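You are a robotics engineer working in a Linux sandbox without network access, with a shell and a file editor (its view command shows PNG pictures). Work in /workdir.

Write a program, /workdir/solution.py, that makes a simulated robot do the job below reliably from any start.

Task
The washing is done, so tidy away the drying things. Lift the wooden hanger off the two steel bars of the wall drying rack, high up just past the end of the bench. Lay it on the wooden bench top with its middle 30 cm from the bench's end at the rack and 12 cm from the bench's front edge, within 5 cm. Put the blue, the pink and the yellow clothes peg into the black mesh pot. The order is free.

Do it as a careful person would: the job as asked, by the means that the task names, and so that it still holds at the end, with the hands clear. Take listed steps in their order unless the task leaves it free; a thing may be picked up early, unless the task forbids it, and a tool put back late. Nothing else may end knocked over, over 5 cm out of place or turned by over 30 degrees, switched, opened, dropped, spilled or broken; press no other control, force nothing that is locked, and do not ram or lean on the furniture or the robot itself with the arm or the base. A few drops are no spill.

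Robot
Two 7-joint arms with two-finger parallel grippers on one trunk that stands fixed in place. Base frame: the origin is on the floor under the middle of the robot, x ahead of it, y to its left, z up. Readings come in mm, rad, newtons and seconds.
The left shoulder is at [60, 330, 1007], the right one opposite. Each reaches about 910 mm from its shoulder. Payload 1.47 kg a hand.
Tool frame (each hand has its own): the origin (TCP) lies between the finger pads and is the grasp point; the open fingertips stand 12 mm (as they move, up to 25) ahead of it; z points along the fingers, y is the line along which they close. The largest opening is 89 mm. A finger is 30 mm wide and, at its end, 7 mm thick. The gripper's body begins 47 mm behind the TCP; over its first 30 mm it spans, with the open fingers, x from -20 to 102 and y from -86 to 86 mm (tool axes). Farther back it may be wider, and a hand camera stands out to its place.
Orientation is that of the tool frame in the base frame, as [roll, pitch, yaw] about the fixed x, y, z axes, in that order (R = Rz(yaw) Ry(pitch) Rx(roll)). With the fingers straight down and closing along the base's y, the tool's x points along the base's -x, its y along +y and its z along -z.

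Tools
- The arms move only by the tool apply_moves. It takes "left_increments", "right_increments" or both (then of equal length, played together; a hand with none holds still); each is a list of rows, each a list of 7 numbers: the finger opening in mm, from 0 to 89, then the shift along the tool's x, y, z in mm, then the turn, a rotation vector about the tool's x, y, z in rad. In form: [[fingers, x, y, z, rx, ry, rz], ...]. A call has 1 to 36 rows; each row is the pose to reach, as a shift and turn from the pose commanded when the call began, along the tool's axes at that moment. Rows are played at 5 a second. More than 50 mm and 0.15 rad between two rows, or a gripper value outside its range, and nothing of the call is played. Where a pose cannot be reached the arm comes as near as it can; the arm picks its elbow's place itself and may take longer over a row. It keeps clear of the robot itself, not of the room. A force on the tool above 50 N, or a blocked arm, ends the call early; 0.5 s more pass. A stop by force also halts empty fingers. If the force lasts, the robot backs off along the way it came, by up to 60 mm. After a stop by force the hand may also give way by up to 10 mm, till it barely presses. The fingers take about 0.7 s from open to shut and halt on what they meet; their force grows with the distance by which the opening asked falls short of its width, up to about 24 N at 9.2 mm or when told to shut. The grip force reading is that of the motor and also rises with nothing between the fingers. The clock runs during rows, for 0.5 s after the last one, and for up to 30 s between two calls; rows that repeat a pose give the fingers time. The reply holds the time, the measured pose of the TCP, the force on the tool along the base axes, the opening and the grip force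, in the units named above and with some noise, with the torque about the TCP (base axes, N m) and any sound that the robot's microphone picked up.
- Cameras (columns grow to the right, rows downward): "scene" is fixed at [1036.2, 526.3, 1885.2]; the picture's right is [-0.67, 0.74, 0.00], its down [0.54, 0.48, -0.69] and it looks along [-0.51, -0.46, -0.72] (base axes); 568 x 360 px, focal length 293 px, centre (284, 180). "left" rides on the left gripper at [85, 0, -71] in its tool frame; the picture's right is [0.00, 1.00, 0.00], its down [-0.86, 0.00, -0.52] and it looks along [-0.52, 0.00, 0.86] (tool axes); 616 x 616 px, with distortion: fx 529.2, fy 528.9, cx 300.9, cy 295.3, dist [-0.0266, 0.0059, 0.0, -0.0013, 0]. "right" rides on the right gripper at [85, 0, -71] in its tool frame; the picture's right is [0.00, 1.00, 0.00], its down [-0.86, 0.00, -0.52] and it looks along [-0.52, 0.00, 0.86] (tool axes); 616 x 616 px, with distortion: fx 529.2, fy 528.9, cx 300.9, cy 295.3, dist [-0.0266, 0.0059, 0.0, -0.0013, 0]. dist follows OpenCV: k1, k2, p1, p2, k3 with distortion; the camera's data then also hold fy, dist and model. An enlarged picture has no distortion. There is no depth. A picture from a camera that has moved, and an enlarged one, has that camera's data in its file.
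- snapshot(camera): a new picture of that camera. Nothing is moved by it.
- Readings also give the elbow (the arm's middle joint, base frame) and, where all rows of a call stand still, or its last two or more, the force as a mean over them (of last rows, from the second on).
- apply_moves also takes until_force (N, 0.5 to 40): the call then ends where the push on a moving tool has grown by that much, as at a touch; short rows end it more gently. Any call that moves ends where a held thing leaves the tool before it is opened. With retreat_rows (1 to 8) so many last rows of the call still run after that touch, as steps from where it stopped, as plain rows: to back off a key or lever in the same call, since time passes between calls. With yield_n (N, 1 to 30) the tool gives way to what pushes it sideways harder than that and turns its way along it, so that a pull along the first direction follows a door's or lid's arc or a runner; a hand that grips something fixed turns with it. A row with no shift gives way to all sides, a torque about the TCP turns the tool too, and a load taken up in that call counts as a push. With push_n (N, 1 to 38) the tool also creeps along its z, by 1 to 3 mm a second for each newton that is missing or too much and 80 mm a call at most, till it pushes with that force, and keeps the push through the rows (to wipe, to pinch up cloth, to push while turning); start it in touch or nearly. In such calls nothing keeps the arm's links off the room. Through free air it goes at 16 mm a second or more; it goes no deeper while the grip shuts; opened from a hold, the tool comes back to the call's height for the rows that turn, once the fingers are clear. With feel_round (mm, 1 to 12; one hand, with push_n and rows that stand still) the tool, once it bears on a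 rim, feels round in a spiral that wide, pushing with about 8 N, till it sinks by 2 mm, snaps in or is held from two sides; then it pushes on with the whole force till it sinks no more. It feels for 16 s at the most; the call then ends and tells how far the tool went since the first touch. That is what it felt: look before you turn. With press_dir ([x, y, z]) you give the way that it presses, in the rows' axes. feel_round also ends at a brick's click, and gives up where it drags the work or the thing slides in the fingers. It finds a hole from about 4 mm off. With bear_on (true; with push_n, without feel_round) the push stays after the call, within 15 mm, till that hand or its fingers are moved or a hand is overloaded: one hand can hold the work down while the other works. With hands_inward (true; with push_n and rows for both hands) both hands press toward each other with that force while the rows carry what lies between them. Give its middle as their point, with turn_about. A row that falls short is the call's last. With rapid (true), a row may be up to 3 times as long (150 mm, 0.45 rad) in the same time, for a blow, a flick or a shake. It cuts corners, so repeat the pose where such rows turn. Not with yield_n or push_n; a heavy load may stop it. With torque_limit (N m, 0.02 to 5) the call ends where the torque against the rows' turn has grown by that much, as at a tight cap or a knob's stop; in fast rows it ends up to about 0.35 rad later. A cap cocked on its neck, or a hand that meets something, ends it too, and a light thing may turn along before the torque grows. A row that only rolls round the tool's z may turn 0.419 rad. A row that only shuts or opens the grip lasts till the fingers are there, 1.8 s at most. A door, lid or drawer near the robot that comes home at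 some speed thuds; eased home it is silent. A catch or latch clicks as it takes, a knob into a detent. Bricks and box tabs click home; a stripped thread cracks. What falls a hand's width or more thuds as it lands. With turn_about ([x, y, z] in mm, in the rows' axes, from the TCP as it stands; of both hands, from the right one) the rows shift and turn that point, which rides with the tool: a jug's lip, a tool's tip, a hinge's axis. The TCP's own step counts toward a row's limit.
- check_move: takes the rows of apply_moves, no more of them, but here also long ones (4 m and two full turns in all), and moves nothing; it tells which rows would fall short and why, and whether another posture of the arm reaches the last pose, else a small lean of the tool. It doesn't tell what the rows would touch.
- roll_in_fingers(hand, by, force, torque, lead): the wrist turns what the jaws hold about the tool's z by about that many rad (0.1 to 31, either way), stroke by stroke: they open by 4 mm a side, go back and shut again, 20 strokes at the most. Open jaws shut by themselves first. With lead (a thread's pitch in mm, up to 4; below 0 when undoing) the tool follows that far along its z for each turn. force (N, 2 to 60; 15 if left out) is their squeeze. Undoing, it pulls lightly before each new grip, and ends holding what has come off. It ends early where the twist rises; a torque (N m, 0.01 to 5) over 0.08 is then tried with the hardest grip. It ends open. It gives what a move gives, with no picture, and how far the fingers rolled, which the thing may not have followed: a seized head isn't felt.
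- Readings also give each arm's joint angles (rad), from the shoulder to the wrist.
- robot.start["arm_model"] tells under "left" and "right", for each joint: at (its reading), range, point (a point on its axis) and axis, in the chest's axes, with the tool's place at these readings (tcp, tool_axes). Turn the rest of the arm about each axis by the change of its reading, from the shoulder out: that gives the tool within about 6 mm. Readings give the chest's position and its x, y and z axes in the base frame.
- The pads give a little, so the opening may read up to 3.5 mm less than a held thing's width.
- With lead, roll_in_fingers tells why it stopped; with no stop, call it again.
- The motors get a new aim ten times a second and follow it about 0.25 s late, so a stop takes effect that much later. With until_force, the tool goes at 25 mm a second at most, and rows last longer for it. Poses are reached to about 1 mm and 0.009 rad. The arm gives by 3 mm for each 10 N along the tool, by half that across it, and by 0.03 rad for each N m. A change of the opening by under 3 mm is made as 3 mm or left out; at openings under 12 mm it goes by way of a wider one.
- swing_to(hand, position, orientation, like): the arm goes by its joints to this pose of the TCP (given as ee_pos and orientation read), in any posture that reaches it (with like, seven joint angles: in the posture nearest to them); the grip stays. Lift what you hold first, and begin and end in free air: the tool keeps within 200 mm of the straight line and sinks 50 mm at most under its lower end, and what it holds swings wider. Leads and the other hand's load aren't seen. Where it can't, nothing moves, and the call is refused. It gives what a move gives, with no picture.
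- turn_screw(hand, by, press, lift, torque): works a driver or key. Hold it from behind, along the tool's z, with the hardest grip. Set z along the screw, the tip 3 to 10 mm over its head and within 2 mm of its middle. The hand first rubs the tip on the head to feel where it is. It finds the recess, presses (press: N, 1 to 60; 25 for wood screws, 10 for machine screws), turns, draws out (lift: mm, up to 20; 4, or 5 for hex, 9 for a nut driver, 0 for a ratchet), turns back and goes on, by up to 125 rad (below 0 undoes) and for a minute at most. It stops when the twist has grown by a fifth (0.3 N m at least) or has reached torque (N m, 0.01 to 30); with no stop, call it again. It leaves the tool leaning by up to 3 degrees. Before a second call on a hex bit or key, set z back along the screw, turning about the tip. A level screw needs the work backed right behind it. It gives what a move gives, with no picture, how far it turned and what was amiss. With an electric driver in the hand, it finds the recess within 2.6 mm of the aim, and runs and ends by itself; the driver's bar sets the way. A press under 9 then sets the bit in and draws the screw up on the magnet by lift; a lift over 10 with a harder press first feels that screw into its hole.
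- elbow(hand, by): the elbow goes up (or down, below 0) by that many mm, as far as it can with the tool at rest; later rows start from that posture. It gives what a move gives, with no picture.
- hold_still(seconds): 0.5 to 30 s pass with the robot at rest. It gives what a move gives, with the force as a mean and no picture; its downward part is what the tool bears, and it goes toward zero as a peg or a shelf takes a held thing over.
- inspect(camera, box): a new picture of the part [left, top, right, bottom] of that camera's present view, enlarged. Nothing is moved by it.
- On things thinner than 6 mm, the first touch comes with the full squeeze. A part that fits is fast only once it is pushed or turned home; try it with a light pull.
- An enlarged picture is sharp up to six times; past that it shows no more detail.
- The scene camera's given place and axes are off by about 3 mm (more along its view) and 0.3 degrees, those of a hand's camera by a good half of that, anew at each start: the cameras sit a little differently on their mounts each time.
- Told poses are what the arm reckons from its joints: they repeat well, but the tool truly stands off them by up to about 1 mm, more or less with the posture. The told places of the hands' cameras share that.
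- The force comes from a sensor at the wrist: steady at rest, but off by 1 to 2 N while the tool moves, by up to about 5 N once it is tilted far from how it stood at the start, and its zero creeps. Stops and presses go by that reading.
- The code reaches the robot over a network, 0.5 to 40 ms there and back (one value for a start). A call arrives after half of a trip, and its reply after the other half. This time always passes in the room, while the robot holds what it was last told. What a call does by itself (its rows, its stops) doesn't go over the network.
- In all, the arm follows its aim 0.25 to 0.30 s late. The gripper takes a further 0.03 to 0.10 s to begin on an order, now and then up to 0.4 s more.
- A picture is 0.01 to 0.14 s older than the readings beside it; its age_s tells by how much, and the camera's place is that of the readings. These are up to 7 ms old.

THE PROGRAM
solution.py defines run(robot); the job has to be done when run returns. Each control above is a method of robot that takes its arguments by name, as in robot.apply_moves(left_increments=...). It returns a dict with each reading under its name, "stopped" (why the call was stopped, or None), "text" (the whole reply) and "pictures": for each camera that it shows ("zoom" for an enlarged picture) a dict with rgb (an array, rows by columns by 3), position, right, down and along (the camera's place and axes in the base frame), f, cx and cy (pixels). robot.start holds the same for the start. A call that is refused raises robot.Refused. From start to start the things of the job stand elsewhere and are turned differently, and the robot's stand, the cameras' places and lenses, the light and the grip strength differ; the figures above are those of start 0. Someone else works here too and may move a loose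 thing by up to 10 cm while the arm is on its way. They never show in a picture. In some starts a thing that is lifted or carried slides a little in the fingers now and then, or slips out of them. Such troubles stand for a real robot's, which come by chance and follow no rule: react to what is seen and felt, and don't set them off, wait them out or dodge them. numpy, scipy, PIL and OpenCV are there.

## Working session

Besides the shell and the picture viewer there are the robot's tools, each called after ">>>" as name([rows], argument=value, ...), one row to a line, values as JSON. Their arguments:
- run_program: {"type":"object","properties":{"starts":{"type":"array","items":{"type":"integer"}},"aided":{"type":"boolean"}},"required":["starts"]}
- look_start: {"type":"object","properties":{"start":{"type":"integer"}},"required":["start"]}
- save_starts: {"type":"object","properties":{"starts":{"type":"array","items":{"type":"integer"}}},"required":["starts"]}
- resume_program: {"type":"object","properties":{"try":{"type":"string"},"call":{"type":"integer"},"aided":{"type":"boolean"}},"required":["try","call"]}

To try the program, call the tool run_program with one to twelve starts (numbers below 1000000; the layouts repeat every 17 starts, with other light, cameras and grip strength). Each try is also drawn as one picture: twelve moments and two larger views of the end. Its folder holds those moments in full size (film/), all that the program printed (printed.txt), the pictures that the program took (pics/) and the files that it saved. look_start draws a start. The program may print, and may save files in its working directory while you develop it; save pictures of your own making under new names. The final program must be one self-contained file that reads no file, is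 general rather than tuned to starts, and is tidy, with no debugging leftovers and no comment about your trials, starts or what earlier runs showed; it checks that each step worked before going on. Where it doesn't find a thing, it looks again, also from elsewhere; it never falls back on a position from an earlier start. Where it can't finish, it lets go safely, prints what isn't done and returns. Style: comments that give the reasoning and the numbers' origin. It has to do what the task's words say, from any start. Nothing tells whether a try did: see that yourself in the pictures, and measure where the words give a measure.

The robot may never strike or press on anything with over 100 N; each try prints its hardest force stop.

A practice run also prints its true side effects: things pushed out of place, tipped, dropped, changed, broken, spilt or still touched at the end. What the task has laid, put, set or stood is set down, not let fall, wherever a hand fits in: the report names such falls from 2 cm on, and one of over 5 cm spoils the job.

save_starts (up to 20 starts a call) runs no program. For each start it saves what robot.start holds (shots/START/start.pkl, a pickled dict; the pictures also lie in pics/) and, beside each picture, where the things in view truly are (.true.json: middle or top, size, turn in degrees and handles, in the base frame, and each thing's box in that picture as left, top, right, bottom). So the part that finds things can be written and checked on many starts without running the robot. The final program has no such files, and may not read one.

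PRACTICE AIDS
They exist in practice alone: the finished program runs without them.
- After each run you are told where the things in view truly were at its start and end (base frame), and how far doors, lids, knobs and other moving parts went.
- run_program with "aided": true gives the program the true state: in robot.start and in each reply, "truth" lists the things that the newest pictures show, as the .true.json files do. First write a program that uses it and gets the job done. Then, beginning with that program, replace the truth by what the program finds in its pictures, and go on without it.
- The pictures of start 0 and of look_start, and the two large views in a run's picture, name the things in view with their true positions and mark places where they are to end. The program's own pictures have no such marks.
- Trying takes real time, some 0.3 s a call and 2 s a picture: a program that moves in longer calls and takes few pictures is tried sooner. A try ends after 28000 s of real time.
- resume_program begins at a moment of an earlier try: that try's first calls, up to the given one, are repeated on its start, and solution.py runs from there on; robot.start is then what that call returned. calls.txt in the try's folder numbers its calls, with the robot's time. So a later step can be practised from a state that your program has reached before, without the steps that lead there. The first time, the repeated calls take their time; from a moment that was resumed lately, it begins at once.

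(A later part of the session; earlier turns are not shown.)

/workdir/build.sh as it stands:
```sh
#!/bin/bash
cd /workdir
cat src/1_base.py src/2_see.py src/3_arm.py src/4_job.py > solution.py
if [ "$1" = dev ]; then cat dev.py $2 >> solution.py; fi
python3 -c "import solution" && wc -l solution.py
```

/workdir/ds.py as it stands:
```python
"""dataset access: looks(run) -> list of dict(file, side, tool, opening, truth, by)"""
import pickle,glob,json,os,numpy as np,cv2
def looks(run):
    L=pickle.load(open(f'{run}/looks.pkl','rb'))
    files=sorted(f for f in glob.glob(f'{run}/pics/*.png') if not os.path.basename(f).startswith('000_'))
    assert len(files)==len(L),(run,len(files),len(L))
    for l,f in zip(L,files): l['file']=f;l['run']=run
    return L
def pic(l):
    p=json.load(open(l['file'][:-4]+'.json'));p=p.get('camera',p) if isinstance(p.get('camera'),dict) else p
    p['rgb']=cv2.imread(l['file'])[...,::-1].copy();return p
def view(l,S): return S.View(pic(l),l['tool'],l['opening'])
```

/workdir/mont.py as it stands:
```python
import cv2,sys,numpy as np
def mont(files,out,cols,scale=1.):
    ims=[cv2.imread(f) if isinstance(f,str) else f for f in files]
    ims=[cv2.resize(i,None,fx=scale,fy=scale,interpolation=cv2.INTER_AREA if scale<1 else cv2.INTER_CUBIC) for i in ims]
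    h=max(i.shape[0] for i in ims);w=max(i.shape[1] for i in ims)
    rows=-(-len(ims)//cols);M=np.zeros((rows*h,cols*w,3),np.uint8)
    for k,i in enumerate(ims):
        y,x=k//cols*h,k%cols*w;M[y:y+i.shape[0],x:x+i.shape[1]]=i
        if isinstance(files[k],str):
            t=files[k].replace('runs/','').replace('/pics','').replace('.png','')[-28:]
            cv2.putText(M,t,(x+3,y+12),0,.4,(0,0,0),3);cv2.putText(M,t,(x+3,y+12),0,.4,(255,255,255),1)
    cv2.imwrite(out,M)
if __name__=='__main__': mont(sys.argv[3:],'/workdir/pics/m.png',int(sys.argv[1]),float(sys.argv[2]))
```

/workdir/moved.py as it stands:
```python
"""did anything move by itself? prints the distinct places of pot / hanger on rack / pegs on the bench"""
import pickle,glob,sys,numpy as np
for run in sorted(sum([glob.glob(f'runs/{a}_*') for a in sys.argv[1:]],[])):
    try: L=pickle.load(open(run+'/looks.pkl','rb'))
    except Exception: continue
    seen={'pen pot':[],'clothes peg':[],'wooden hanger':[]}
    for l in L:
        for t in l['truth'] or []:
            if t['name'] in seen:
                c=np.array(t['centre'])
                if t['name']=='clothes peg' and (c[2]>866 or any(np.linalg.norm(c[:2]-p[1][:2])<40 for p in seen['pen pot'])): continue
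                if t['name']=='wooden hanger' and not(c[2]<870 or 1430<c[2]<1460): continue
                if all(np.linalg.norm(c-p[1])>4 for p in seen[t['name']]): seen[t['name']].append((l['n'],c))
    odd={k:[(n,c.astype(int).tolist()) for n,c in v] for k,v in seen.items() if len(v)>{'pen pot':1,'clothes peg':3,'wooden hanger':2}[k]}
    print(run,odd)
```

>>> run_program(starts=[1011,2001,2002,2003,2004,2005,2006,2007,2008,2009,2010,2011], aided=true)

```text
start 1011: the program ran to its end; ended at 202 s after 100 calls; force stops 0; side effects: none; picture: runs/015_start1011/film.png
truly, at the start (base frame, mm): clothes peg middle [487.0, 87.0, 855.0], turned 123.0 degrees; pen pot middle [817.0, 253.0, 899.0], turned 122.0 degrees; clothes peg middle [641.0, 313.0, 855.0], turned -67.0 degrees; clothes peg middle [684.0, 206.0, 855.0], turned 74.0 degrees; wooden hanger middle [397.0, -345.0, 1444.0], turned -45.0 degrees; folding bench right end top [576.0, 131.0, 850.0], turned -135.0 degrees; press heat dial middle [638.0, -239.0, 920.0], turned to 0.0 degrees (shut 0.0, open 210.0); press cord middle [795.0, -481.0, 883.0]
truly, at the end (base frame, mm): clothes peg middle [824.0, 255.0, 859.0], turned 175.0 degrees; pen pot middle [818.0, 253.0, 899.0], turned 121.0 degrees; clothes peg middle [847.0, 251.0, 895.0], turned -170.0 degrees; clothes peg middle [814.0, 255.0, 884.0], turned 176.0 degrees; wooden hanger middle [572.0, 121.0, 856.0], turned 46.0 degrees; folding bench right end top [576.0, 131.0, 850.0], turned -135.0 degrees
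truly, parts that move: press heat dial turns from 0 (shut) to 210 (open) degrees: 0 at the start, 0 to 0 on the way, 0 at the end; brushes drawer slides from 0 (shut) to 336 (open) mm: 0 at the start, 0 to 0 on the way, 0 at the end; softener drawer slides from 0 (shut) to 336 (open) mm: 0 at the start, 0 to 0 on the way, 0 at the end; press head turns from 0 (shut) to 62 (open) degrees: 61.9 at the start, 61.9 to 61.9 on the way, 61.9 at the end
Done: the pegs are in the pot, and the hanger lies 7 mm from its goal.

start 2001: the program ran to its end; ended at 203 s after 100 calls; force stops 0; side effects: none; picture: runs/015_start2001/film.png
truly, at the start (base frame, mm): clothes peg middle [447.0, 154.0, 855.0], turned 43.0 degrees; pen pot middle [694.0, 267.0, 899.0], turned -95.0 degrees; clothes peg middle [499.0, 40.0, 855.0], turned 29.0 degrees; clothes peg middle [605.0, 23.0, 855.0], turned -56.0 degrees; wooden hanger middle [397.0, -345.0, 1444.0], turned -45.0 degrees; folding bench right end top [576.0, 131.0, 850.0], turned -135.0 degrees; press heat dial middle [638.0, -239.0, 920.0], turned to 0.0 degrees (shut 0.0, open 210.0); press cord middle [795.0, -481.0, 883.0]
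truly, at the end (base frame, mm): clothes peg middle [703.0, 263.0, 859.0], turned 82.0 degrees; pen pot middle [694.0, 267.0, 899.0], turned -95.0 degrees; clothes peg middle [722.0, 260.0, 884.0], turned 168.0 degrees; clothes peg middle [689.0, 267.0, 875.0], turned 179.0 degrees; wooden hanger middle [569.0, 126.0, 856.0], turned 48.0 degrees; folding bench right end top [576.0, 131.0, 850.0], turned -135.0 degrees; press heat dial middle [638.0, -239.0, 920.0], turned to 0.0 degrees (shut 0.0, open 210.0)
truly, parts that move: press heat dial turns from 0 (shut) to 210 (open) degrees: 0 at the start, 0 to 0 on the way, 0 at the end; brushes drawer slides from 0 (shut) to 336 (open) mm: 0 at the start, 0 to 0 on the way, 0 at the end; softener drawer slides from 0 (shut) to 336 (open) mm: 0 at the start, 0 to 0 on the way, 0 at the end; press head turns from 0 (shut) to 62 (open) degrees: 61.9 at the start, 61.9 to 61.9 on the way, 61.9 at the end
Done: the pegs are in the pot, and the hanger lies 6 mm from its goal.

start 2002: the program ran to its end; ended at 229 s after 115 calls; force stops 0; side effects: none; picture: runs/015_start2002/film.png
truly, at the start (base frame, mm): clothes peg middle [445.0, 49.0, 855.0], turned -87.0 degrees; pen pot middle [684.0, 337.0, 899.0], turned 58.0 degrees; clothes peg middle [542.0, 35.0, 855.0], turned -8.0 degrees; clothes peg middle [657.0, 189.0, 855.0], turned -4.0 degrees; wooden hanger middle [361.0, -381.0, 1444.0], turned -45.0 degrees; folding bench right end top [541.0, 95.0, 850.0], turned -135.0 degrees; press heat dial middle [602.0, -274.0, 920.0], turned to 0.0 degrees (shut 0.0, open 210.0); press plug middle [786.0, -546.0, 1000.0], turned -135.0 degrees; press cord middle [759.0, -516.0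, 883.0]
truly, at the end (base frame, mm): clothes peg middle [688.0, 342.0, 874.0], turned -179.0 degrees; pen pot middle [684.0, 337.0, 899.0], turned 58.0 degrees; clothes peg middle [676.0, 327.0, 864.0], turned -39.0 degrees; clothes peg middle [685.0, 347.0, 859.0], turned -22.0 degrees; wooden hanger middle [535.0, 85.0, 856.0], turned 45.0 degrees; folding bench right end top [541.0, 95.0, 850.0], turned -135.0 degrees; press heat dial middle [602.0, -274.0, 920.0], turned to 0.0 degrees (shut 0.0, open 210.0); press plug middle [786.0, -546.0, 1000.0], turned -135.0 degrees; press cord middle [759.0, -516.0, 883.0]
truly, parts that move: press heat dial turns from 0 (shut) to 210 (open) degrees: 0 at the start, 0 to 0 on the way, 0 at the end; press head turns from 0 (shut) to 62 (open) degrees: 61.9 at the start, 61.9 to 61.9 on the way, 61.9 at the end; brushes drawer slides from 0 (shut) to 336 (open) mm: 0 at the start, 0 to 0 on the way, 0 at the end
The blue peg: it is no longer where it was seen.
Done: the pegs are in the pot, and the hanger lies 7 mm from its goal.

start 2003: the program ran to its end; ended at 198 s after 98 calls; force stops 0; side effects: none; picture: runs/015_start2003/film.png
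truly, at the start (base frame, mm): clothes peg middle [459.0, 81.0, 855.0], turned -43.0 degrees; pen pot middle [697.0, 307.0, 899.0], turned -43.0 degrees; clothes peg middle [480.0, 169.0, 855.0], turned 27.0 degrees; clothes peg middle [701.0, 135.0, 855.0], turned 92.0 degrees; wooden hanger middle [361.0, -381.0, 1444.0], turned -45.0 degrees; folding bench right end top [541.0, 95.0, 850.0], turned -135.0 degrees; press heat dial middle [602.0, -274.0, 920.0], turned to 0.0 degrees (shut 0.0, open 210.0); press plug middle [786.0, -546.0, 1000.0], turned -135.0 degrees; press cord middle [759.0, -516.0, 883.0]
truly, at the end (base frame, mm): clothes peg middle [698.0, 306.0, 859.0], turned -16.0 degrees; pen pot middle [697.0, 307.0, 899.0], turned -43.0 degrees; clothes peg middle [690.0, 306.0, 875.0], turned 90.0 degrees; clothes peg middle [702.0, 296.0, 884.0], turned -170.0 degrees; wooden hanger middle [538.0, 88.0, 856.0], turned 45.0 degrees; folding bench right end top [541.0, 95.0, 850.0], turned -135.0 degrees; press heat dial middle [602.0, -274.0, 920.0], turned to 0.0 degrees (shut 0.0, open 210.0); press plug middle [786.0, -546.0, 1000.0], turned -135.0 degrees
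truly, parts that move: press heat dial turns from 0 (shut) to 210 (open) degrees: 0 at the start, 0 to 0 on the way, 0 at the end; press head turns from 0 (shut) to 62 (open) degrees: 61.9 at the start, 61.9 to 61.9 on the way, 61.9 at the end; brushes drawer slides from 0 (shut) to 336 (open) mm: 0 at the start, 0 to 0 on the way, 0 at the end
Done: the pegs are in the pot, and the hanger lies 6 mm from its goal.

start 2004: the program ran to its end; ended at 196 s after 99 calls; force stops 0; side effects: none; picture: runs/015_start2004/film.png
truly, at the start (base frame, mm): clothes peg middle [500.0, 40.0, 855.0], turned 78.0 degrees; pen pot middle [704.0, 288.0, 899.0], turned -149.0 degrees; clothes peg middle [683.0, 106.0, 855.0], turned 108.0 degrees; clothes peg middle [351.0, 43.0, 855.0], turned -59.0 degrees; wooden hanger middle [397.0, -345.0, 1444.0], turned -45.0 degrees; folding bench right end top [576.0, 131.0, 850.0], turned -135.0 degrees; press heat dial middle [638.0, -239.0, 920.0], turned to 0.0 degrees (shut 0.0, open 210.0); press cord middle [795.0, -481.0, 883.0]
truly, at the end (base frame, mm): clothes peg middle [701.0, 294.0, 859.0], turned -136.0 degrees; pen pot middle [704.0, 288.0, 899.0], turned -149.0 degrees; clothes peg middle [703.0, 289.0, 881.0], turned 170.0 degrees; clothes peg middle [705.0, 285.0, 870.0], turned -1.0 degrees; wooden hanger middle [571.0, 130.0, 856.0], turned 46.0 degrees; folding bench right end top [576.0, 131.0, 850.0], turned -135.0 degrees; press heat dial middle [638.0, -239.0, 920.0], turned to 0.0 degrees (shut 0.0, open 210.0)
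truly, parts that move: press heat dial turns from 0 (shut) to 210 (open) degrees: 0 at the start, 0 to 0 on the way, 0 at the end; brushes drawer slides from 0 (shut) to 336 (open) mm: 0 at the start, 0 to 0 on the way, 0 at the end; softener drawer slides from 0 (shut) to 336 (open) mm: 0 at the start, 0 to 0 on the way, 0 at the end; press head turns from 0 (shut) to 62 (open) degrees: 61.9 at the start, 61.9 to 61.9 on the way, 61.9 at the end
Done: the pegs are in the pot, and the hanger lies 8 mm from its goal.

start 2005: the program ran to its end; ended at 222 s after 110 calls; force stops 0; side effects: none; picture: runs/015_start2005/film.png
truly, at the start (base frame, mm): clothes peg middle [553.0, 156.0, 855.0], turned -56.0 degrees; pen pot middle [727.0, 314.0, 899.0], turned -164.0 degrees; clothes peg middle [576.0, -81.0, 855.0], turned 129.0 degrees; clothes peg middle [490.0, -50.0, 855.0], turned 143.0 degrees; wooden hanger middle [397.0, -416.0, 1444.0], turned -45.0 degrees; folding bench right end top [576.0, 60.0, 850.0], turned -135.0 degrees; press heat dial middle [638.0, -310.0, 920.0], turned to 0.0 degrees (shut 0.0, open 210.0); press head middle [902.0, -237.0, 1138.0], turned to 61.9 degrees (shut 0.0, open 62.0); press plug middle [822.0, -581.0, 1000.0], turned -135.0 degrees; linen press middle [877.0, -212.0, 915.0], turned -135.0 degrees
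truly, at the end (base frame, mm): clothes peg middle [728.0, 309.0, 881.0], turned 151.0 degrees; pen pot middle [727.0, 314.0, 899.0], turned -164.0 degrees; clothes peg middle [727.0, 311.0, 859.0], turned 173.0 degrees; clothes peg middle [729.0, 319.0, 870.0], turned -161.0 degrees; wooden hanger middle [571.0, 53.0, 856.0], turned 45.0 degrees; folding bench right end top [576.0, 60.0, 850.0], turned -135.0 degrees; press heat dial middle [638.0, -310.0, 920.0], turned to 0.0 degrees (shut 0.0, open 210.0)
truly, parts that move: press heat dial turns from 0 (shut) to 210 (open) degrees: 0 at the start, 0 to 0 on the way, 0 at the end; press head turns from 0 (shut) to 62 (open) degrees: 61.9 at the start, 61.9 to 61.9 on the way, 61.9 at the end; brushes drawer slides from 0 (shut) to 336 (open) mm: 0 at the start, 0 to 0 on the way, 0 at the end; softener drawer slides from 0 (shut) to 336 (open) mm: 0 at the start, 0 to 0 on the way, 0 at the end
The blue peg: it is no longer where it was seen.
Done: the pegs are in the pot, and the hanger lies 6 mm from its goal.

start 2006: the program ran to its end; ended at 193 s after 98 calls; force stops 0; side effects: none; picture: runs/015_start2006/film.png
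truly, at the start (base frame, mm): clothes peg middle [563.0, 161.0, 855.0], turned -148.0 degrees; pen pot middle [663.0, 332.0, 899.0], turned 151.0 degrees; clothes peg middle [593.0, 233.0, 855.0], turned -39.0 degrees; clothes peg middle [540.0, 65.0, 855.0], turned -41.0 degrees; wooden hanger middle [397.0, -345.0, 1444.0], turned -45.0 degrees; folding bench right end top [576.0, 131.0, 850.0], turned -135.0 degrees; press heat dial middle [638.0, -239.0, 920.0], turned to 0.0 degrees (shut 0.0, open 210.0); press plug middle [822.0, -511.0, 1000.0], turned -135.0 degrees; press cord middle [795.0, -481.0, 883.0]
truly, at the end (base frame, mm): clothes peg middle [668.0, 332.0, 859.0], turned -152.0 degrees; pen pot middle [663.0, 332.0, 899.0], turned 151.0 degrees; clothes peg middle [666.0, 334.0, 881.0], turned 13.0 degrees; clothes peg middle [657.0, 328.0, 870.0], turned -54.0 degrees; wooden hanger middle [571.0, 125.0, 856.0], turned 46.0 degrees; folding bench right end top [576.0, 131.0, 850.0], turned -135.0 degrees; press heat dial middle [638.0, -239.0, 920.0], turned to 0.0 degrees (shut 0.0, open 210.0); press plug middle [822.0, -511.0, 1000.0], turned -135.0 degrees
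truly, parts that move: press heat dial turns from 0 (shut) to 210 (open) degrees: 0 at the start, 0 to 0 on the way, 0 at the end; press head turns from 0 (shut) to 62 (open) degrees: 61.9 at the start, 61.9 to 61.9 on the way, 61.9 at the end; brushes drawer slides from 0 (shut) to 336 (open) mm: 0 at the start, 0 to 0 on the way, 0 at the end
Done: the pegs are in the pot, and the hanger lies 6 mm from its goal.

start 2007: the program ran to its end; ended at 197 s after 100 calls; force stops 0; side effects: none; picture: runs/015_start2007/film.png
truly, at the start (base frame, mm): clothes peg middle [580.0, 216.0, 855.0], turned -151.0 degrees; pen pot middle [729.0, 325.0, 899.0], turned 146.0 degrees; clothes peg middle [555.0, 128.0, 855.0], turned 33.0 degrees; clothes peg middle [559.0, 33.0, 855.0], turned -106.0 degrees; wooden hanger middle [432.0, -310.0, 1444.0], turned -45.0 degrees; folding bench right end top [612.0, 166.0, 850.0], turned -135.0 degrees; press heat dial middle [673.0, -204.0, 920.0], turned to 0.0 degrees (shut 0.0, open 210.0)
truly, at the end (base frame, mm): clothes peg middle [730.0, 329.0, 881.0], turned -159.0 degrees; pen pot middle [729.0, 325.0, 899.0], turned 146.0 degrees; clothes peg middle [733.0, 323.0, 859.0], turned 121.0 degrees; clothes peg middle [728.0, 324.0, 870.0], turned 169.0 degrees; wooden hanger middle [603.0, 164.0, 856.0], turned 46.0 degrees; folding bench right end top [612.0, 166.0, 850.0], turned -135.0 degrees; press heat dial middle [673.0, -204.0, 920.0], turned to 0.0 degrees (shut 0.0, open 210.0); press plug middle [857.0, -475.0, 1000.0], turned -135.0 degrees
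truly, parts that move: press heat dial turns from 0 (shut) to 210 (open) degrees: 0 at the start, 0 to 0 on the way, 0 at the end; softener drawer slides from 0 (shut) to 336 (open) mm: 0 at the start, 0 to 0 on the way, 0 at the end; press head turns from 0 (shut) to 62 (open) degrees: 61.9 at the start, 61.9 to 61.9 on the way, 61.9 at the end; brushes drawer slides from 0 (shut) to 336 (open) mm: 0 at the start, 0 to 0 on the way, 0 at the end
Done: the pegs are in the pot, and the hanger lies 7 mm from its goal.

start 2008: the program ran to its end; ended at 214 s after 107 calls; force stops 0; side effects: none; picture: runs/015_start2008/film.png
truly, at the start (base frame, mm): clothes peg middle [454.0, 76.0, 855.0], turned 37.0 degrees; pen pot middle [703.0, 291.0, 899.0], turned 161.0 degrees; clothes peg middle [523.0, -21.0, 855.0], turned -152.0 degrees; clothes peg middle [733.0, 151.0, 855.0], turned -4.0 degrees; wooden hanger middle [397.0, -345.0, 1444.0], turned -45.0 degrees; folding bench right end top [576.0, 131.0, 850.0], turned -135.0 degrees; press heat dial middle [638.0, -239.0, 920.0], turned to 0.0 degrees (shut 0.0, open 210.0); press plug middle [822.0, -511.0, 1000.0], turned -135.0 degrees; press cord middle [795.0, -481.0, 883.0]
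truly, at the end (base frame, mm): clothes peg middle [704.0, 294.0, 859.0], turned 154.0 degrees; pen pot middle [703.0, 291.0, 899.0], turned 161.0 degrees; clothes peg middle [697.0, 294.0, 870.0], turned -113.0 degrees; clothes peg middle [700.0, 283.0, 882.0], turned 0.0 degrees; wooden hanger middle [574.0, 125.0, 856.0], turned 45.0 degrees; folding bench right end top [576.0, 131.0, 850.0], turned -135.0 degrees; press heat dial middle [638.0, -239.0, 920.0], turned to 0.0 degrees (shut 0.0, open 210.0); press plug middle [822.0, -511.0, 1000.0], turned -135.0 degrees
truly, parts that move: press heat dial turns from 0 (shut) to 210 (open) degrees: 0 at the start, 0 to 0 on the way, 0 at the end; press head turns from 0 (shut) to 62 (open) degrees: 61.9 at the start, 61.9 to 61.9 on the way, 61.9 at the end; brushes drawer slides from 0 (shut) to 336 (open) mm: 0 at the start, 0 to 0 on the way, 0 at the end
The blue peg: a viewpoint is out of reach.
Done: the pegs are in the pot, and the hanger lies 6 mm from its goal.

start 2009: the program ran to its end; ended at 196 s after 101 calls; force stops 0; side effects: none; picture: runs/015_start2009/film.png
truly, at the start (base frame, mm): clothes peg middle [613.0, 29.0, 855.0], turned 111.0 degrees; pen pot middle [781.0, 207.0, 899.0], turned -172.0 degrees; clothes peg middle [556.0, 200.0, 855.0], turned -45.0 degrees; clothes peg middle [511.0, -56.0, 855.0], turned -31.0 degrees; wooden hanger middle [397.0, -345.0, 1444.0], turned -45.0 degrees; folding bench right end top [576.0, 131.0, 850.0], turned -135.0 degrees; press heat dial middle [638.0, -239.0, 920.0], turned to 0.0 degrees (shut 0.0, open 210.0); press cord middle [795.0, -481.0, 883.0]
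truly, at the end (base frame, mm): clothes peg middle [784.0, 216.0, 859.0], turned -23.0 degrees; pen pot middle [782.0, 207.0, 899.0], turned -171.0 degrees; clothes peg middle [782.0, 215.0, 881.0], turned -34.0 degrees; clothes peg middle [779.0, 202.0, 870.0], turned 27.0 degrees; wooden hanger middle [572.0, 122.0, 856.0], turned 21.0 degrees; folding bench right end top [576.0, 131.0, 850.0], turned -135.0 degrees; press heat dial middle [638.0, -239.0, 920.0], turned to 0.0 degrees (shut 0.0, open 210.0)
truly, parts that move: press heat dial turns from 0 (shut) to 210 (open) degrees: 0 at the start, 0 to 0 on the way, 0 at the end; brushes drawer slides from 0 (shut) to 336 (open) mm: 0 at the start, 0 to 0 on the way, 0 at the end; press head turns from 0 (shut) to 62 (open) degrees: 61.9 at the start, 61.9 to 61.9 on the way, 61.9 at the end; softener drawer slides from 0 (shut) to 336 (open) mm: 0 at the start, 0 to 0 on the way, 0 at the end
Done: the pegs are in the pot, and the hanger lies 6 mm from its goal.

start 2010: the program ran to its end; ended at 201 s after 99 calls; force stops 0; side effects: none; picture: runs/015_start2010/film.png
truly, at the start (base frame, mm): clothes peg middle [663.0, 318.0, 855.0], turned 68.0 degrees; pen pot middle [735.0, 219.0, 899.0], turned 160.0 degrees; clothes peg middle [540.0, 169.0, 855.0], turned 81.0 degrees; clothes peg middle [596.0, 141.0, 855.0], turned 50.0 degrees; wooden hanger middle [397.0, -345.0, 1444.0], turned -45.0 degrees; folding bench right end top [576.0, 131.0, 850.0], turned -135.0 degrees; press heat dial middle [638.0, -239.0, 920.0], turned to 0.0 degrees (shut 0.0, open 210.0); press plug middle [822.0, -511.0, 1000.0], turned -135.0 degrees; press cord middle [795.0, -481.0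, 883.0]
truly, at the end (base frame, mm): clothes peg middle [726.0, 205.0, 876.0], turned 136.0 degrees; pen pot middle [736.0, 219.0, 899.0], turned 160.0 degrees; clothes peg middle [741.0, 222.0, 859.0], turned 179.0 degrees; clothes peg middle [739.0, 224.0, 870.0], turned 146.0 degrees; wooden hanger middle [579.0, 121.0, 856.0], turned 24.0 degrees; folding bench right end top [576.0, 131.0, 850.0], turned -135.0 degrees; press heat dial middle [638.0, -239.0, 920.0], turned to 0.0 degrees (shut 0.0, open 210.0); press plug middle [822.0, -511.0, 1000.0], turned -135.0 degrees; press cord middle [795.0, -481.0, 883.0]
truly, parts that move: press heat dial turns from 0 (shut) to 210 (open) degrees: 0 at the start, 0 to 0 on the way, 0 at the end; press head turns from 0 (shut) to 62 (open) degrees: 61.9 at the start, 61.9 to 61.9 on the way, 61.9 at the end; brushes drawer slides from 0 (shut) to 336 (open) mm: 0 at the start, 0 to 0 on the way, 0 at the end
Done: the pegs are in the pot, and the hanger lies 11 mm from its goal.

start 2011: the program ran to its end; ended at 198 s after 101 calls; force stops 0; side effects: none; picture: runs/015_start2011/film.png
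truly, at the start (base frame, mm): clothes peg middle [587.0, 74.0, 855.0], turned -26.0 degrees; pen pot middle [744.0, 392.0, 899.0], turned 0.0 degrees; clothes peg middle [791.0, 230.0, 855.0], turned -78.0 degrees; clothes peg middle [404.0, 89.0, 855.0], turned -139.0 degrees; wooden hanger middle [432.0, -310.0, 1444.0], turned -45.0 degrees; folding bench right end top [612.0, 166.0, 850.0], turned -135.0 degrees; press heat dial middle [673.0, -204.0, 920.0], turned to 0.0 degrees (shut 0.0, open 210.0)
truly, at the end (base frame, mm): clothes peg middle [756.0, 387.0, 884.0], turned -86.0 degrees; pen pot middle [744.0, 392.0, 899.0], turned 0.0 degrees; clothes peg middle [739.0, 389.0, 919.0], turned 13.0 degrees; clothes peg middle [741.0, 401.0, 884.0], turned -176.0 degrees; wooden hanger middle [601.0, 157.0, 856.0], turned 44.0 degrees; folding bench right end top [612.0, 166.0, 850.0], turned -135.0 degrees; press heat dial middle [673.0, -204.0, 920.0], turned to 0.0 degrees (shut 0.0, open 210.0); press plug middle [857.0, -475.0, 1000.0], turned -135.0 degrees
truly, parts that move: press heat dial turns from 0 (shut) to 210 (open) degrees: 0 at the start, 0 to 0 on the way, 0 at the end; press head turns from 0 (shut) to 62 (open) degrees: 61.9 at the start, 61.9 to 61.9 on the way, 61.9 at the end; softener drawer slides from 0 (shut) to 336 (open) mm: 0 at the start, 0 to 0 on the way, 0 at the end; brushes drawer slides from 0 (shut) to 336 (open) mm: 0 at the start, 0 to 0 on the way, 0 at the end
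Done: the pegs are in the pot, and the hanger lies 7 mm from its goal.
```

```bash
cd /workdir; python3 moved.py 015; for s in 2002 2005; do grep -B9 "no longer where" runs/015_start$s/log.txt | cut -c1-200; done; grep -B8 "viewpoint is out" runs/015_start2008/log.txt | cut -c1-200;  awk '/>> drop_in_pot/{s=1} /colours_in_pot/{s=0} s' runs/015_start2011/log.txt | grep -v "snap\|find_pot" | cut -c1-190 | sed 's/q\[.*\] //'
```

```text
runs/015_start1011 {}
runs/015_start2001 {}
runs/015_start2002 {}
runs/015_start2003 {}
runs/015_start2004 {}
runs/015_start2005 {}
runs/015_start2006 {}
runs/015_start2007 {}
runs/015_start2008 {}
runs/015_start2009 {}
runs/015_start2010 {}
runs/015_start2011 {}
   find_pot (0.89, [683.4 336.1 850. ] rot[  0.   0. -45.])   TRUE pen pot [684.0, 337.0, 899.0] yaw58.0 tilt0 err[ -0.6  -0.9 -49. ] (0.2s)
   find_peg yellow Peg [654.9 189.8 850. ] rot[ 0.  0. -4.] flat   TRUE clothes peg [657.0, 189.0, 855.0] yaw-4.0 tilt0 err[-2.1  0.8 -5. ] (0.1s)
>> put_away blue
   choose_grip blue ([ 0.  0. 27.] rot[180.   0.   0.], 44.00)  (0.4s)
      [12] t32.7 l n16 [ 443.1   50.  1013.3] op43.5 F[0.4, -0.1, -0.6] q[0.534, -0.009, 0.094, 1.916, 0.007, 1.236, -0.892] 
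      [13] snap left
   find_peg blue Peg [444.2  48.  850. ] rot[  0.   0. -87.] flat   TRUE clothes peg [445.0, 49.0, 855.0] yaw-87.0 tilt0 err[-0.8 -1.  -5. ] (0.1s)
      [14] t38.0 l n5 [444.5  48.2 917.4] op43.5 F[0.3, 0.0, -0.2] q[0.532, 0.077, 0.103, 2.1, -0.012, 0.963, -0.876] 
      [15] snap left
The blue peg: it is no longer where it was seen.
   find_peg pink Peg [575.8 -82.2 850. ] rot[  0.   0. 129.] flat   TRUE clothes peg [576.0, -81.0, 855.0] yaw129.0 tilt0 err[-0.2 -1.2 -5. ] (0.1s)
   find_peg yellow Peg [490.8 -51.1 850. ] rot[  0.   0. 143.] flat   TRUE clothes peg [490.0, -50.0, 855.0] yaw143.0 tilt0 err[ 0.8 -1.1 -5. ] (0.1s)
   find_pot (0.92, [726.6 314.3 850. ] rot[  0.   0. -45.])   TRUE pen pot [727.0, 314.0, 899.0] yaw-164.0 tilt0 err[ -0.4   0.3 -49. ] (0.3s)
   find_peg blue Peg [552.6 157.2 850. ] rot[  0.   0. -56.] flat   TRUE clothes peg [553.0, 156.0, 855.0] yaw-56.0 tilt0 err[-0.4  1.2 -5. ] (0.1s)
>> put_away blue
   choose_grip blue ([ 0.  0. 27.] rot[180.   0.   0.], 44.00)  (0.4s)
      [12] t29.0 l n12 [ 552.7  157.2 1011.9] op44.0 F[-0.4, -0.1, 0.0] q[0.682, 0.159, -0.375, 1.731, 0.059, 1.258, -0.688] 
      [13] snap left
   find_peg pink Peg [546.6 164.7 850. ] rot[  0.   0. -58.] flat   TRUE clothes peg [553.0, 156.0, 855.0] yaw-56.0 tilt0 err[-6.4  8.7 -5. ] (0.1s)
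The blue peg: it is no longer where it was seen.
      [23] snap left
   peg_in_hand blue Peg [-16.3   0.   27.3] rot[-179.9    0.     0. ] flat   TRUE pen pot [703.0, 291.0, 899.0] yaw161.0 tilt0 err[-4.1  2.8 74.5] (0.0s)
   find_pot (0.63, [707.8 293.5 850. ] rot[  0.    0.  -45.2])   TRUE pen pot [703.0, 291.0, 899.0] yaw161.0 tilt0 err[  4.8   2.5 -49. ] (0.1s)
      [24] t54.6 l n3 [719.5 293.3 982.7] op24.5 F[0.0, -0.1, 0.0] q[0.094, 0.738, -0.072, 0.941, 0.045, 1.466, -0.016] 
      [25] t55.9 l n3 [718.8 292.1 975. ] op24.5 F[0.4, -0.3, 1.8] q[0.096, 0.726, -0.07, 0.981, 0.045, 1.433, -0.023] 
      [26] t57.7 l n5 [718.8 292.  973.9] op32.0 F[-0.1, 0.1, 0.1] q[0.096, 0.726, -0.07, 0.986, 0.045, 1.429, -0.023] 
      [27] t58.9 l n3 [719.  293.4 983.3] op32.0 F[0.0, -0.1, 0.1] q[0.093, 0.733, -0.072, 0.946, 0.047, 1.463, -0.016] 
      [28] t60.9 l n4 [ 718.6  292.8 1044.7] op32.0 F[0.1, -0.1, 0.2] q[0.12, 0.956, -0.311, 0.384, 0.262, 1.815, -0.058] 
The blue peg: a viewpoint is out of reach.
>> drop_in_pot blue
      [20] t48.7 l n19 [ 714.7  389.3 1050.5] op22.3 F[0.1, -0.2, -0.1] 
   peg_in_hand blue Peg [ 0.9  0.  27. ] rot[-179.6    0.1    0. ] flat   TRUE clothes peg [723.0, 390.0, 1030.0] yaw4.0 tilt10 err[-2.8 -0.1 -5.9] (0.0s)
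      [22] t50.6 l n5 [ 722.2  389.7 1004.6] op22.3 F[0.2, 0.0, 0.2] 
   peg_in_hand blue Peg [ 0.9  0.  27. ] rot[-179.6    0.1    0. ] flat   TRUE clothes peg [730.0, 390.0, 984.0] yaw4.0 tilt10 err[-2.3  0.1 -5.8] (0.0s)
      [24] t52.1 l n4 [741.4 390.7 988.2] op22.3 F[-0.2, -0.2, 0.2] 
      [25] t53.8 l n4 [741.5 391.1 969.2] op22.3 F[0.1, 0.0, 0.8] stopped in row 2 (left hand): the force on the tool changed by as much a
      [26] t54.9 l n3 [741.5 391.  972.6] op22.3 F[0.5, 0.1, -0.1] 
      [27] t56.7 l n5 [741.5 391.  972.6] op31.9 F[0.4, 0.2, 0.0] 
      [28] t57.8 l n3 [741.4 391.1 987. ] op31.9 F[0.0, 0.1, 0.0] 
      [29] t59.1 l n4 [ 715.8  389.  1049.9] op31.9 F[0.1, 0.2, 0.1] 
      [30] t62.1 l n12 [ 718.9  416.3 1044.7] op31.9 F[0.4, -0.3, -0.1] 
>> drop_in_pot yellow
      [40] t85.6 l n24 [ 714.8  389.8 1049.1] op23.5 F[-0.2, -0.1, -0.6] 
      [41] t86.5 l n2 [ 716.2  389.8 1050.6] op23.5 F[0.3, 0.1, -0.2] 
   peg_in_hand yellow Peg [-0.2  0.  27.3] rot[-179.7   -0.   180. ] flat   TRUE clothes peg [720.0, 390.0, 1029.0] yaw-176.0 tilt10 err[ 0.7  0.1 -5.3] (0.0s)
      [43] t88.2 l n5 [ 724.6  390.9 1005.2] op23.5 F[0.0, 0.0, 0.3] 
   peg_in_hand yellow Peg [ 2.8  0.  27.3] rot[-179.7   -0.   180. ] flat   TRUE clothes peg [728.0, 391.0, 984.0] yaw-176.0 tilt10 err[ 3.9  0.6 -5.2] (0.0s)
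      [45] t89.7 l n4 [739.4 391.9 987.9] op23.3 F[0.4, -0.1, 0.0] 
      [46] t92.4 l n4 [739.8 391.5 943.2] op23.3 F[0.4, 0.0, -0.1] 
      [47] t94.1 l n5 [739.8 391.6 943.2] op31.9 F[0.2, -0.1, 0.2] 
      [48] t95.7 l n5 [739.8 392.4 987.7] op31.9 F[0.5, 0.0, -0.1] 
      [49] t97.0 l n4 [ 714.   389.6 1049.8] op31.9 F[0.1, -0.1, -0.2] 
      [50] t100.0 l n12 [ 717.8  417.3 1045.4] op31.9 F[0.0, -0.2, 0.2] 
>> drop_in_pot pink
      [60] t120.1 l n11 [ 716.2  388.9 1065.8] op15.6 F[0.3, 0.1, -0.3] 
   peg_in_hand pink Peg [-12.8  -0.   29.1] rot[179.9 -42.5  -0. ] flat   TRUE clothes peg [724.0, 391.0, 1032.0] yaw15.0 tilt32 err[-15.2  -2.6   2.9] (0.0s)
      [62] t121.8 l n5 [ 725.9  390.2 1019.2] op15.6 F[0.1, 0.2, 0.1] 
   peg_in_hand pink Peg [-2.5 -0.  38.6] rot[179.9 -42.5  -0. ] flat   TRUE clothes peg [734.0, 392.0, 985.0] yaw14.0 tilt33 err[-4.  -1.4 -4.2] (0.0s)
      [64] t123.1 l n3 [ 737.6  392.2 1011. ] op15.6 F[0.1, 0.3, 0.0] 
      [65] t126.0 l n4 [738.4 392.7 963. ] op15.6 F[0.3, -0.2, 0.1] stopped in row 4 (left hand): the force on the tool changed by as mu
      [66] t127.2 l n3 [738.4 392.6 966.3] op15.6 F[0.2, -0.2, 0.1] 
      [67] t129.3 l n5 [738.3 392.6 966.3] op31.9 F[0.3, -0.2, 0.1] 
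      [68] t130.8 l n5 [ 737.   391.7 1010.6] op31.9 F[0.0, 0.2, -0.1] 
      [69] t132.2 l n4 [ 709.2  389.5 1072.8] op31.9 F[-0.1, 0.0, -0.2] 
      [70] t135.1 l n12 [ 717.9  417.7 1045. ] op31.9 F[0.2, -0.3, -0.3] 
```

```bash
cd /workdir && ./build.sh && cat t3.py; cat tih.py; python3 t3.py 015_start2002:15:blue 015_start2005:13:blue 015_start2008:23:blue
```

```text
1197 solution.py
import ds,solution as S,cv2,numpy as np,sys
from mont import mont
ims=[];lk=[]
for a in sys.argv[1:]:
    r,n,c=a.split(':');l=[l for l in ds.looks('runs/'+r) if f'/{int(n):03d}_' in l['file']][0];v=ds.view(l,S)
    ims.append(l['file']);lk.append(cv2.cvtColor((v.likeness(c,c!="pot")*255*(.3+.7*v.free)).astype(np.uint8),cv2.COLOR_GRAY2BGR))
mont(ims+lk,'pics/m.png',len(ims),min(1,2.4/len(ims)))
import ds,solution as S,numpy as np,glob,sys
from cstat import corner
from multiprocessing import Pool
np.set_printoptions(precision=1,suppress=True)
import os;SH=float(os.environ.get("SH",0))
def one(run):
    s=int(run.split('start')[1])%17;B=S.pose(corner(s)+850*S.UP,(0,0,-np.pi/4));o=run[5:]+':';n=0
    for l in ds.looks(run):
        if l['by'][0]!='drop_in_pot' or n>=6: continue
        T=[t for t in l['truth'] if t['name']=='clothes peg' and np.linalg.norm(t['centre']-l['tool'][:3,3])<60]
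        if not T: continue
        n+=1;t=T[0];v=ds.view(l,S);c=S.place(S.inverse(l['tool']),t['centre'])
        lean={21:0,22:0,20:0,23:0,24:14,25:14}.get(int(round(c[2])),42)
        flip=np.cos(np.radians(t['yaw'])-S.heading(l['tool']))<0
        P=l['tool']@S.pose((c[0],0,c[2]))@S.inverse(S.pointing(180*flip,lean))@S.pose((0,0,-5));peg=S.Peg(P,S.PEG_FLAT)
        col=max(S.COLOURS,key=lambda k:np.nanmean(v.sample(v.likeness(k),S.place(P,peg.body())[None])))
        f=S.find_held_peg(v,col,S.Peg(P@S.pose((SH,0,0)),S.PEG_FLAT));e=(S.inverse(P)@f.pose)[0,3]
        pot=[t['centre'] for t in l['truth'] if t['name']=='pen pot'][0]
        s0,_=S.find_pot(v,B,np.arange(16,310,4),np.arange(16,860,4))
        s1,p1=s0,_
        o+=f' | {col[0]} {e:.0f}'
    return o
if __name__=='__main__':
    for o in Pool(2).map(one,sorted(sum([glob.glob(f'runs/{a}_*') for a in sys.argv[1:]],[])),1): print(o)Traceback (most recent call last):
  File "/workdir/t3.py", line 5, in <module>
    r,n,c=a.split(':');l=[l for l in ds.looks('runs/'+r) if f'/{int(n):03d}_' in l['file']][0];v=ds.view(l,S)
                         ~~~~~~~~~~~~~~~~~~~~~~~~~~~~~~~~~~~~~~~~~~~~~~~~~~~~~~~~~~~~~~~~~~^^^
IndexError: list index out of range
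```

View /workdir/pics/m.png

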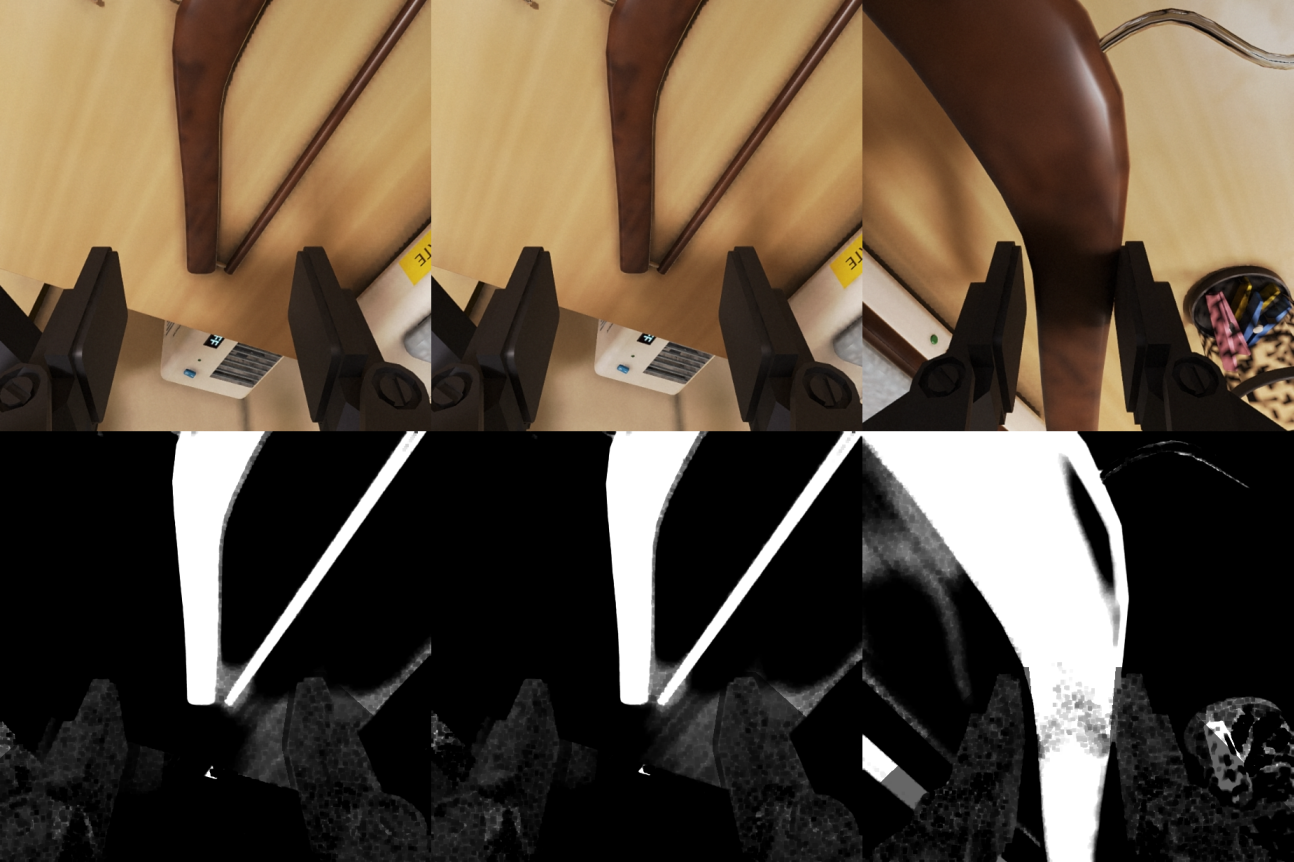

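```bash
cd /workdir && sed -i "s|if f'/{int(n):03d}_' in l\['file'\]|if l['n']==int(n)|" t3.py && python3 t3.py 015_start2002:15:blue 015_start2005:13:blue 015_start2008:21:blue 015_start2008:23:blue; grep -n "peg_in_hand blue\|find_peg blue" runs/015_start2008/log.txt | cut -c1-200 | head
```

```text
23:   find_peg blue Peg [455.2  76.8 850. ] rot[ 0.  0. 37.] flat   TRUE clothes peg [454.0, 76.0, 855.0] yaw37.0 tilt0 err[ 1.2  0.8 -5. ] (0.1s)
26:   find_peg blue Peg [456.5  76.5 850. ] rot[ 0.  0. 37.] flat   TRUE clothes peg [454.0, 76.0, 855.0] yaw37.0 tilt0 err[ 2.5  0.5 -5. ] (0.1s)
30:   find_peg blue Peg [457.5  77.1 850. ] rot[ 0.  0. 37.] flat   TRUE clothes peg [454.0, 76.0, 855.0] yaw37.0 tilt0 err[ 3.5  1.1 -5. ] (0.1s)
39:   find_peg blue Peg [453.6  79.7 850. ] rot[ 0.  0. 37.] flat   TRUE clothes peg [454.0, 76.0, 855.0] yaw37.0 tilt0 err[-0.4  3.7 -5. ] (0.1s)
43:   find_peg blue Peg [454.1  80.  850. ] rot[ 0.  0. 37.] flat   TRUE clothes peg [454.0, 76.0, 855.0] yaw37.0 tilt0 err[ 0.1  4.  -5. ] (0.1s)
51:   peg_in_hand blue Peg [-16.3   0.   27.3] rot[-179.9    0.     0. ] flat   TRUE clothes peg [703.0, 291.0, 1025.0] yaw-2.0 tilt0 err[-13.6   1.7  -6.4] (0.0s)
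55:   peg_in_hand blue Peg [-16.3   0.   27.3] rot[-179.9    0.     0. ] flat   TRUE pen pot [703.0, 291.0, 899.0] yaw161.0 tilt0 err[-4.1  2.8 74.5] (0.0s)
```

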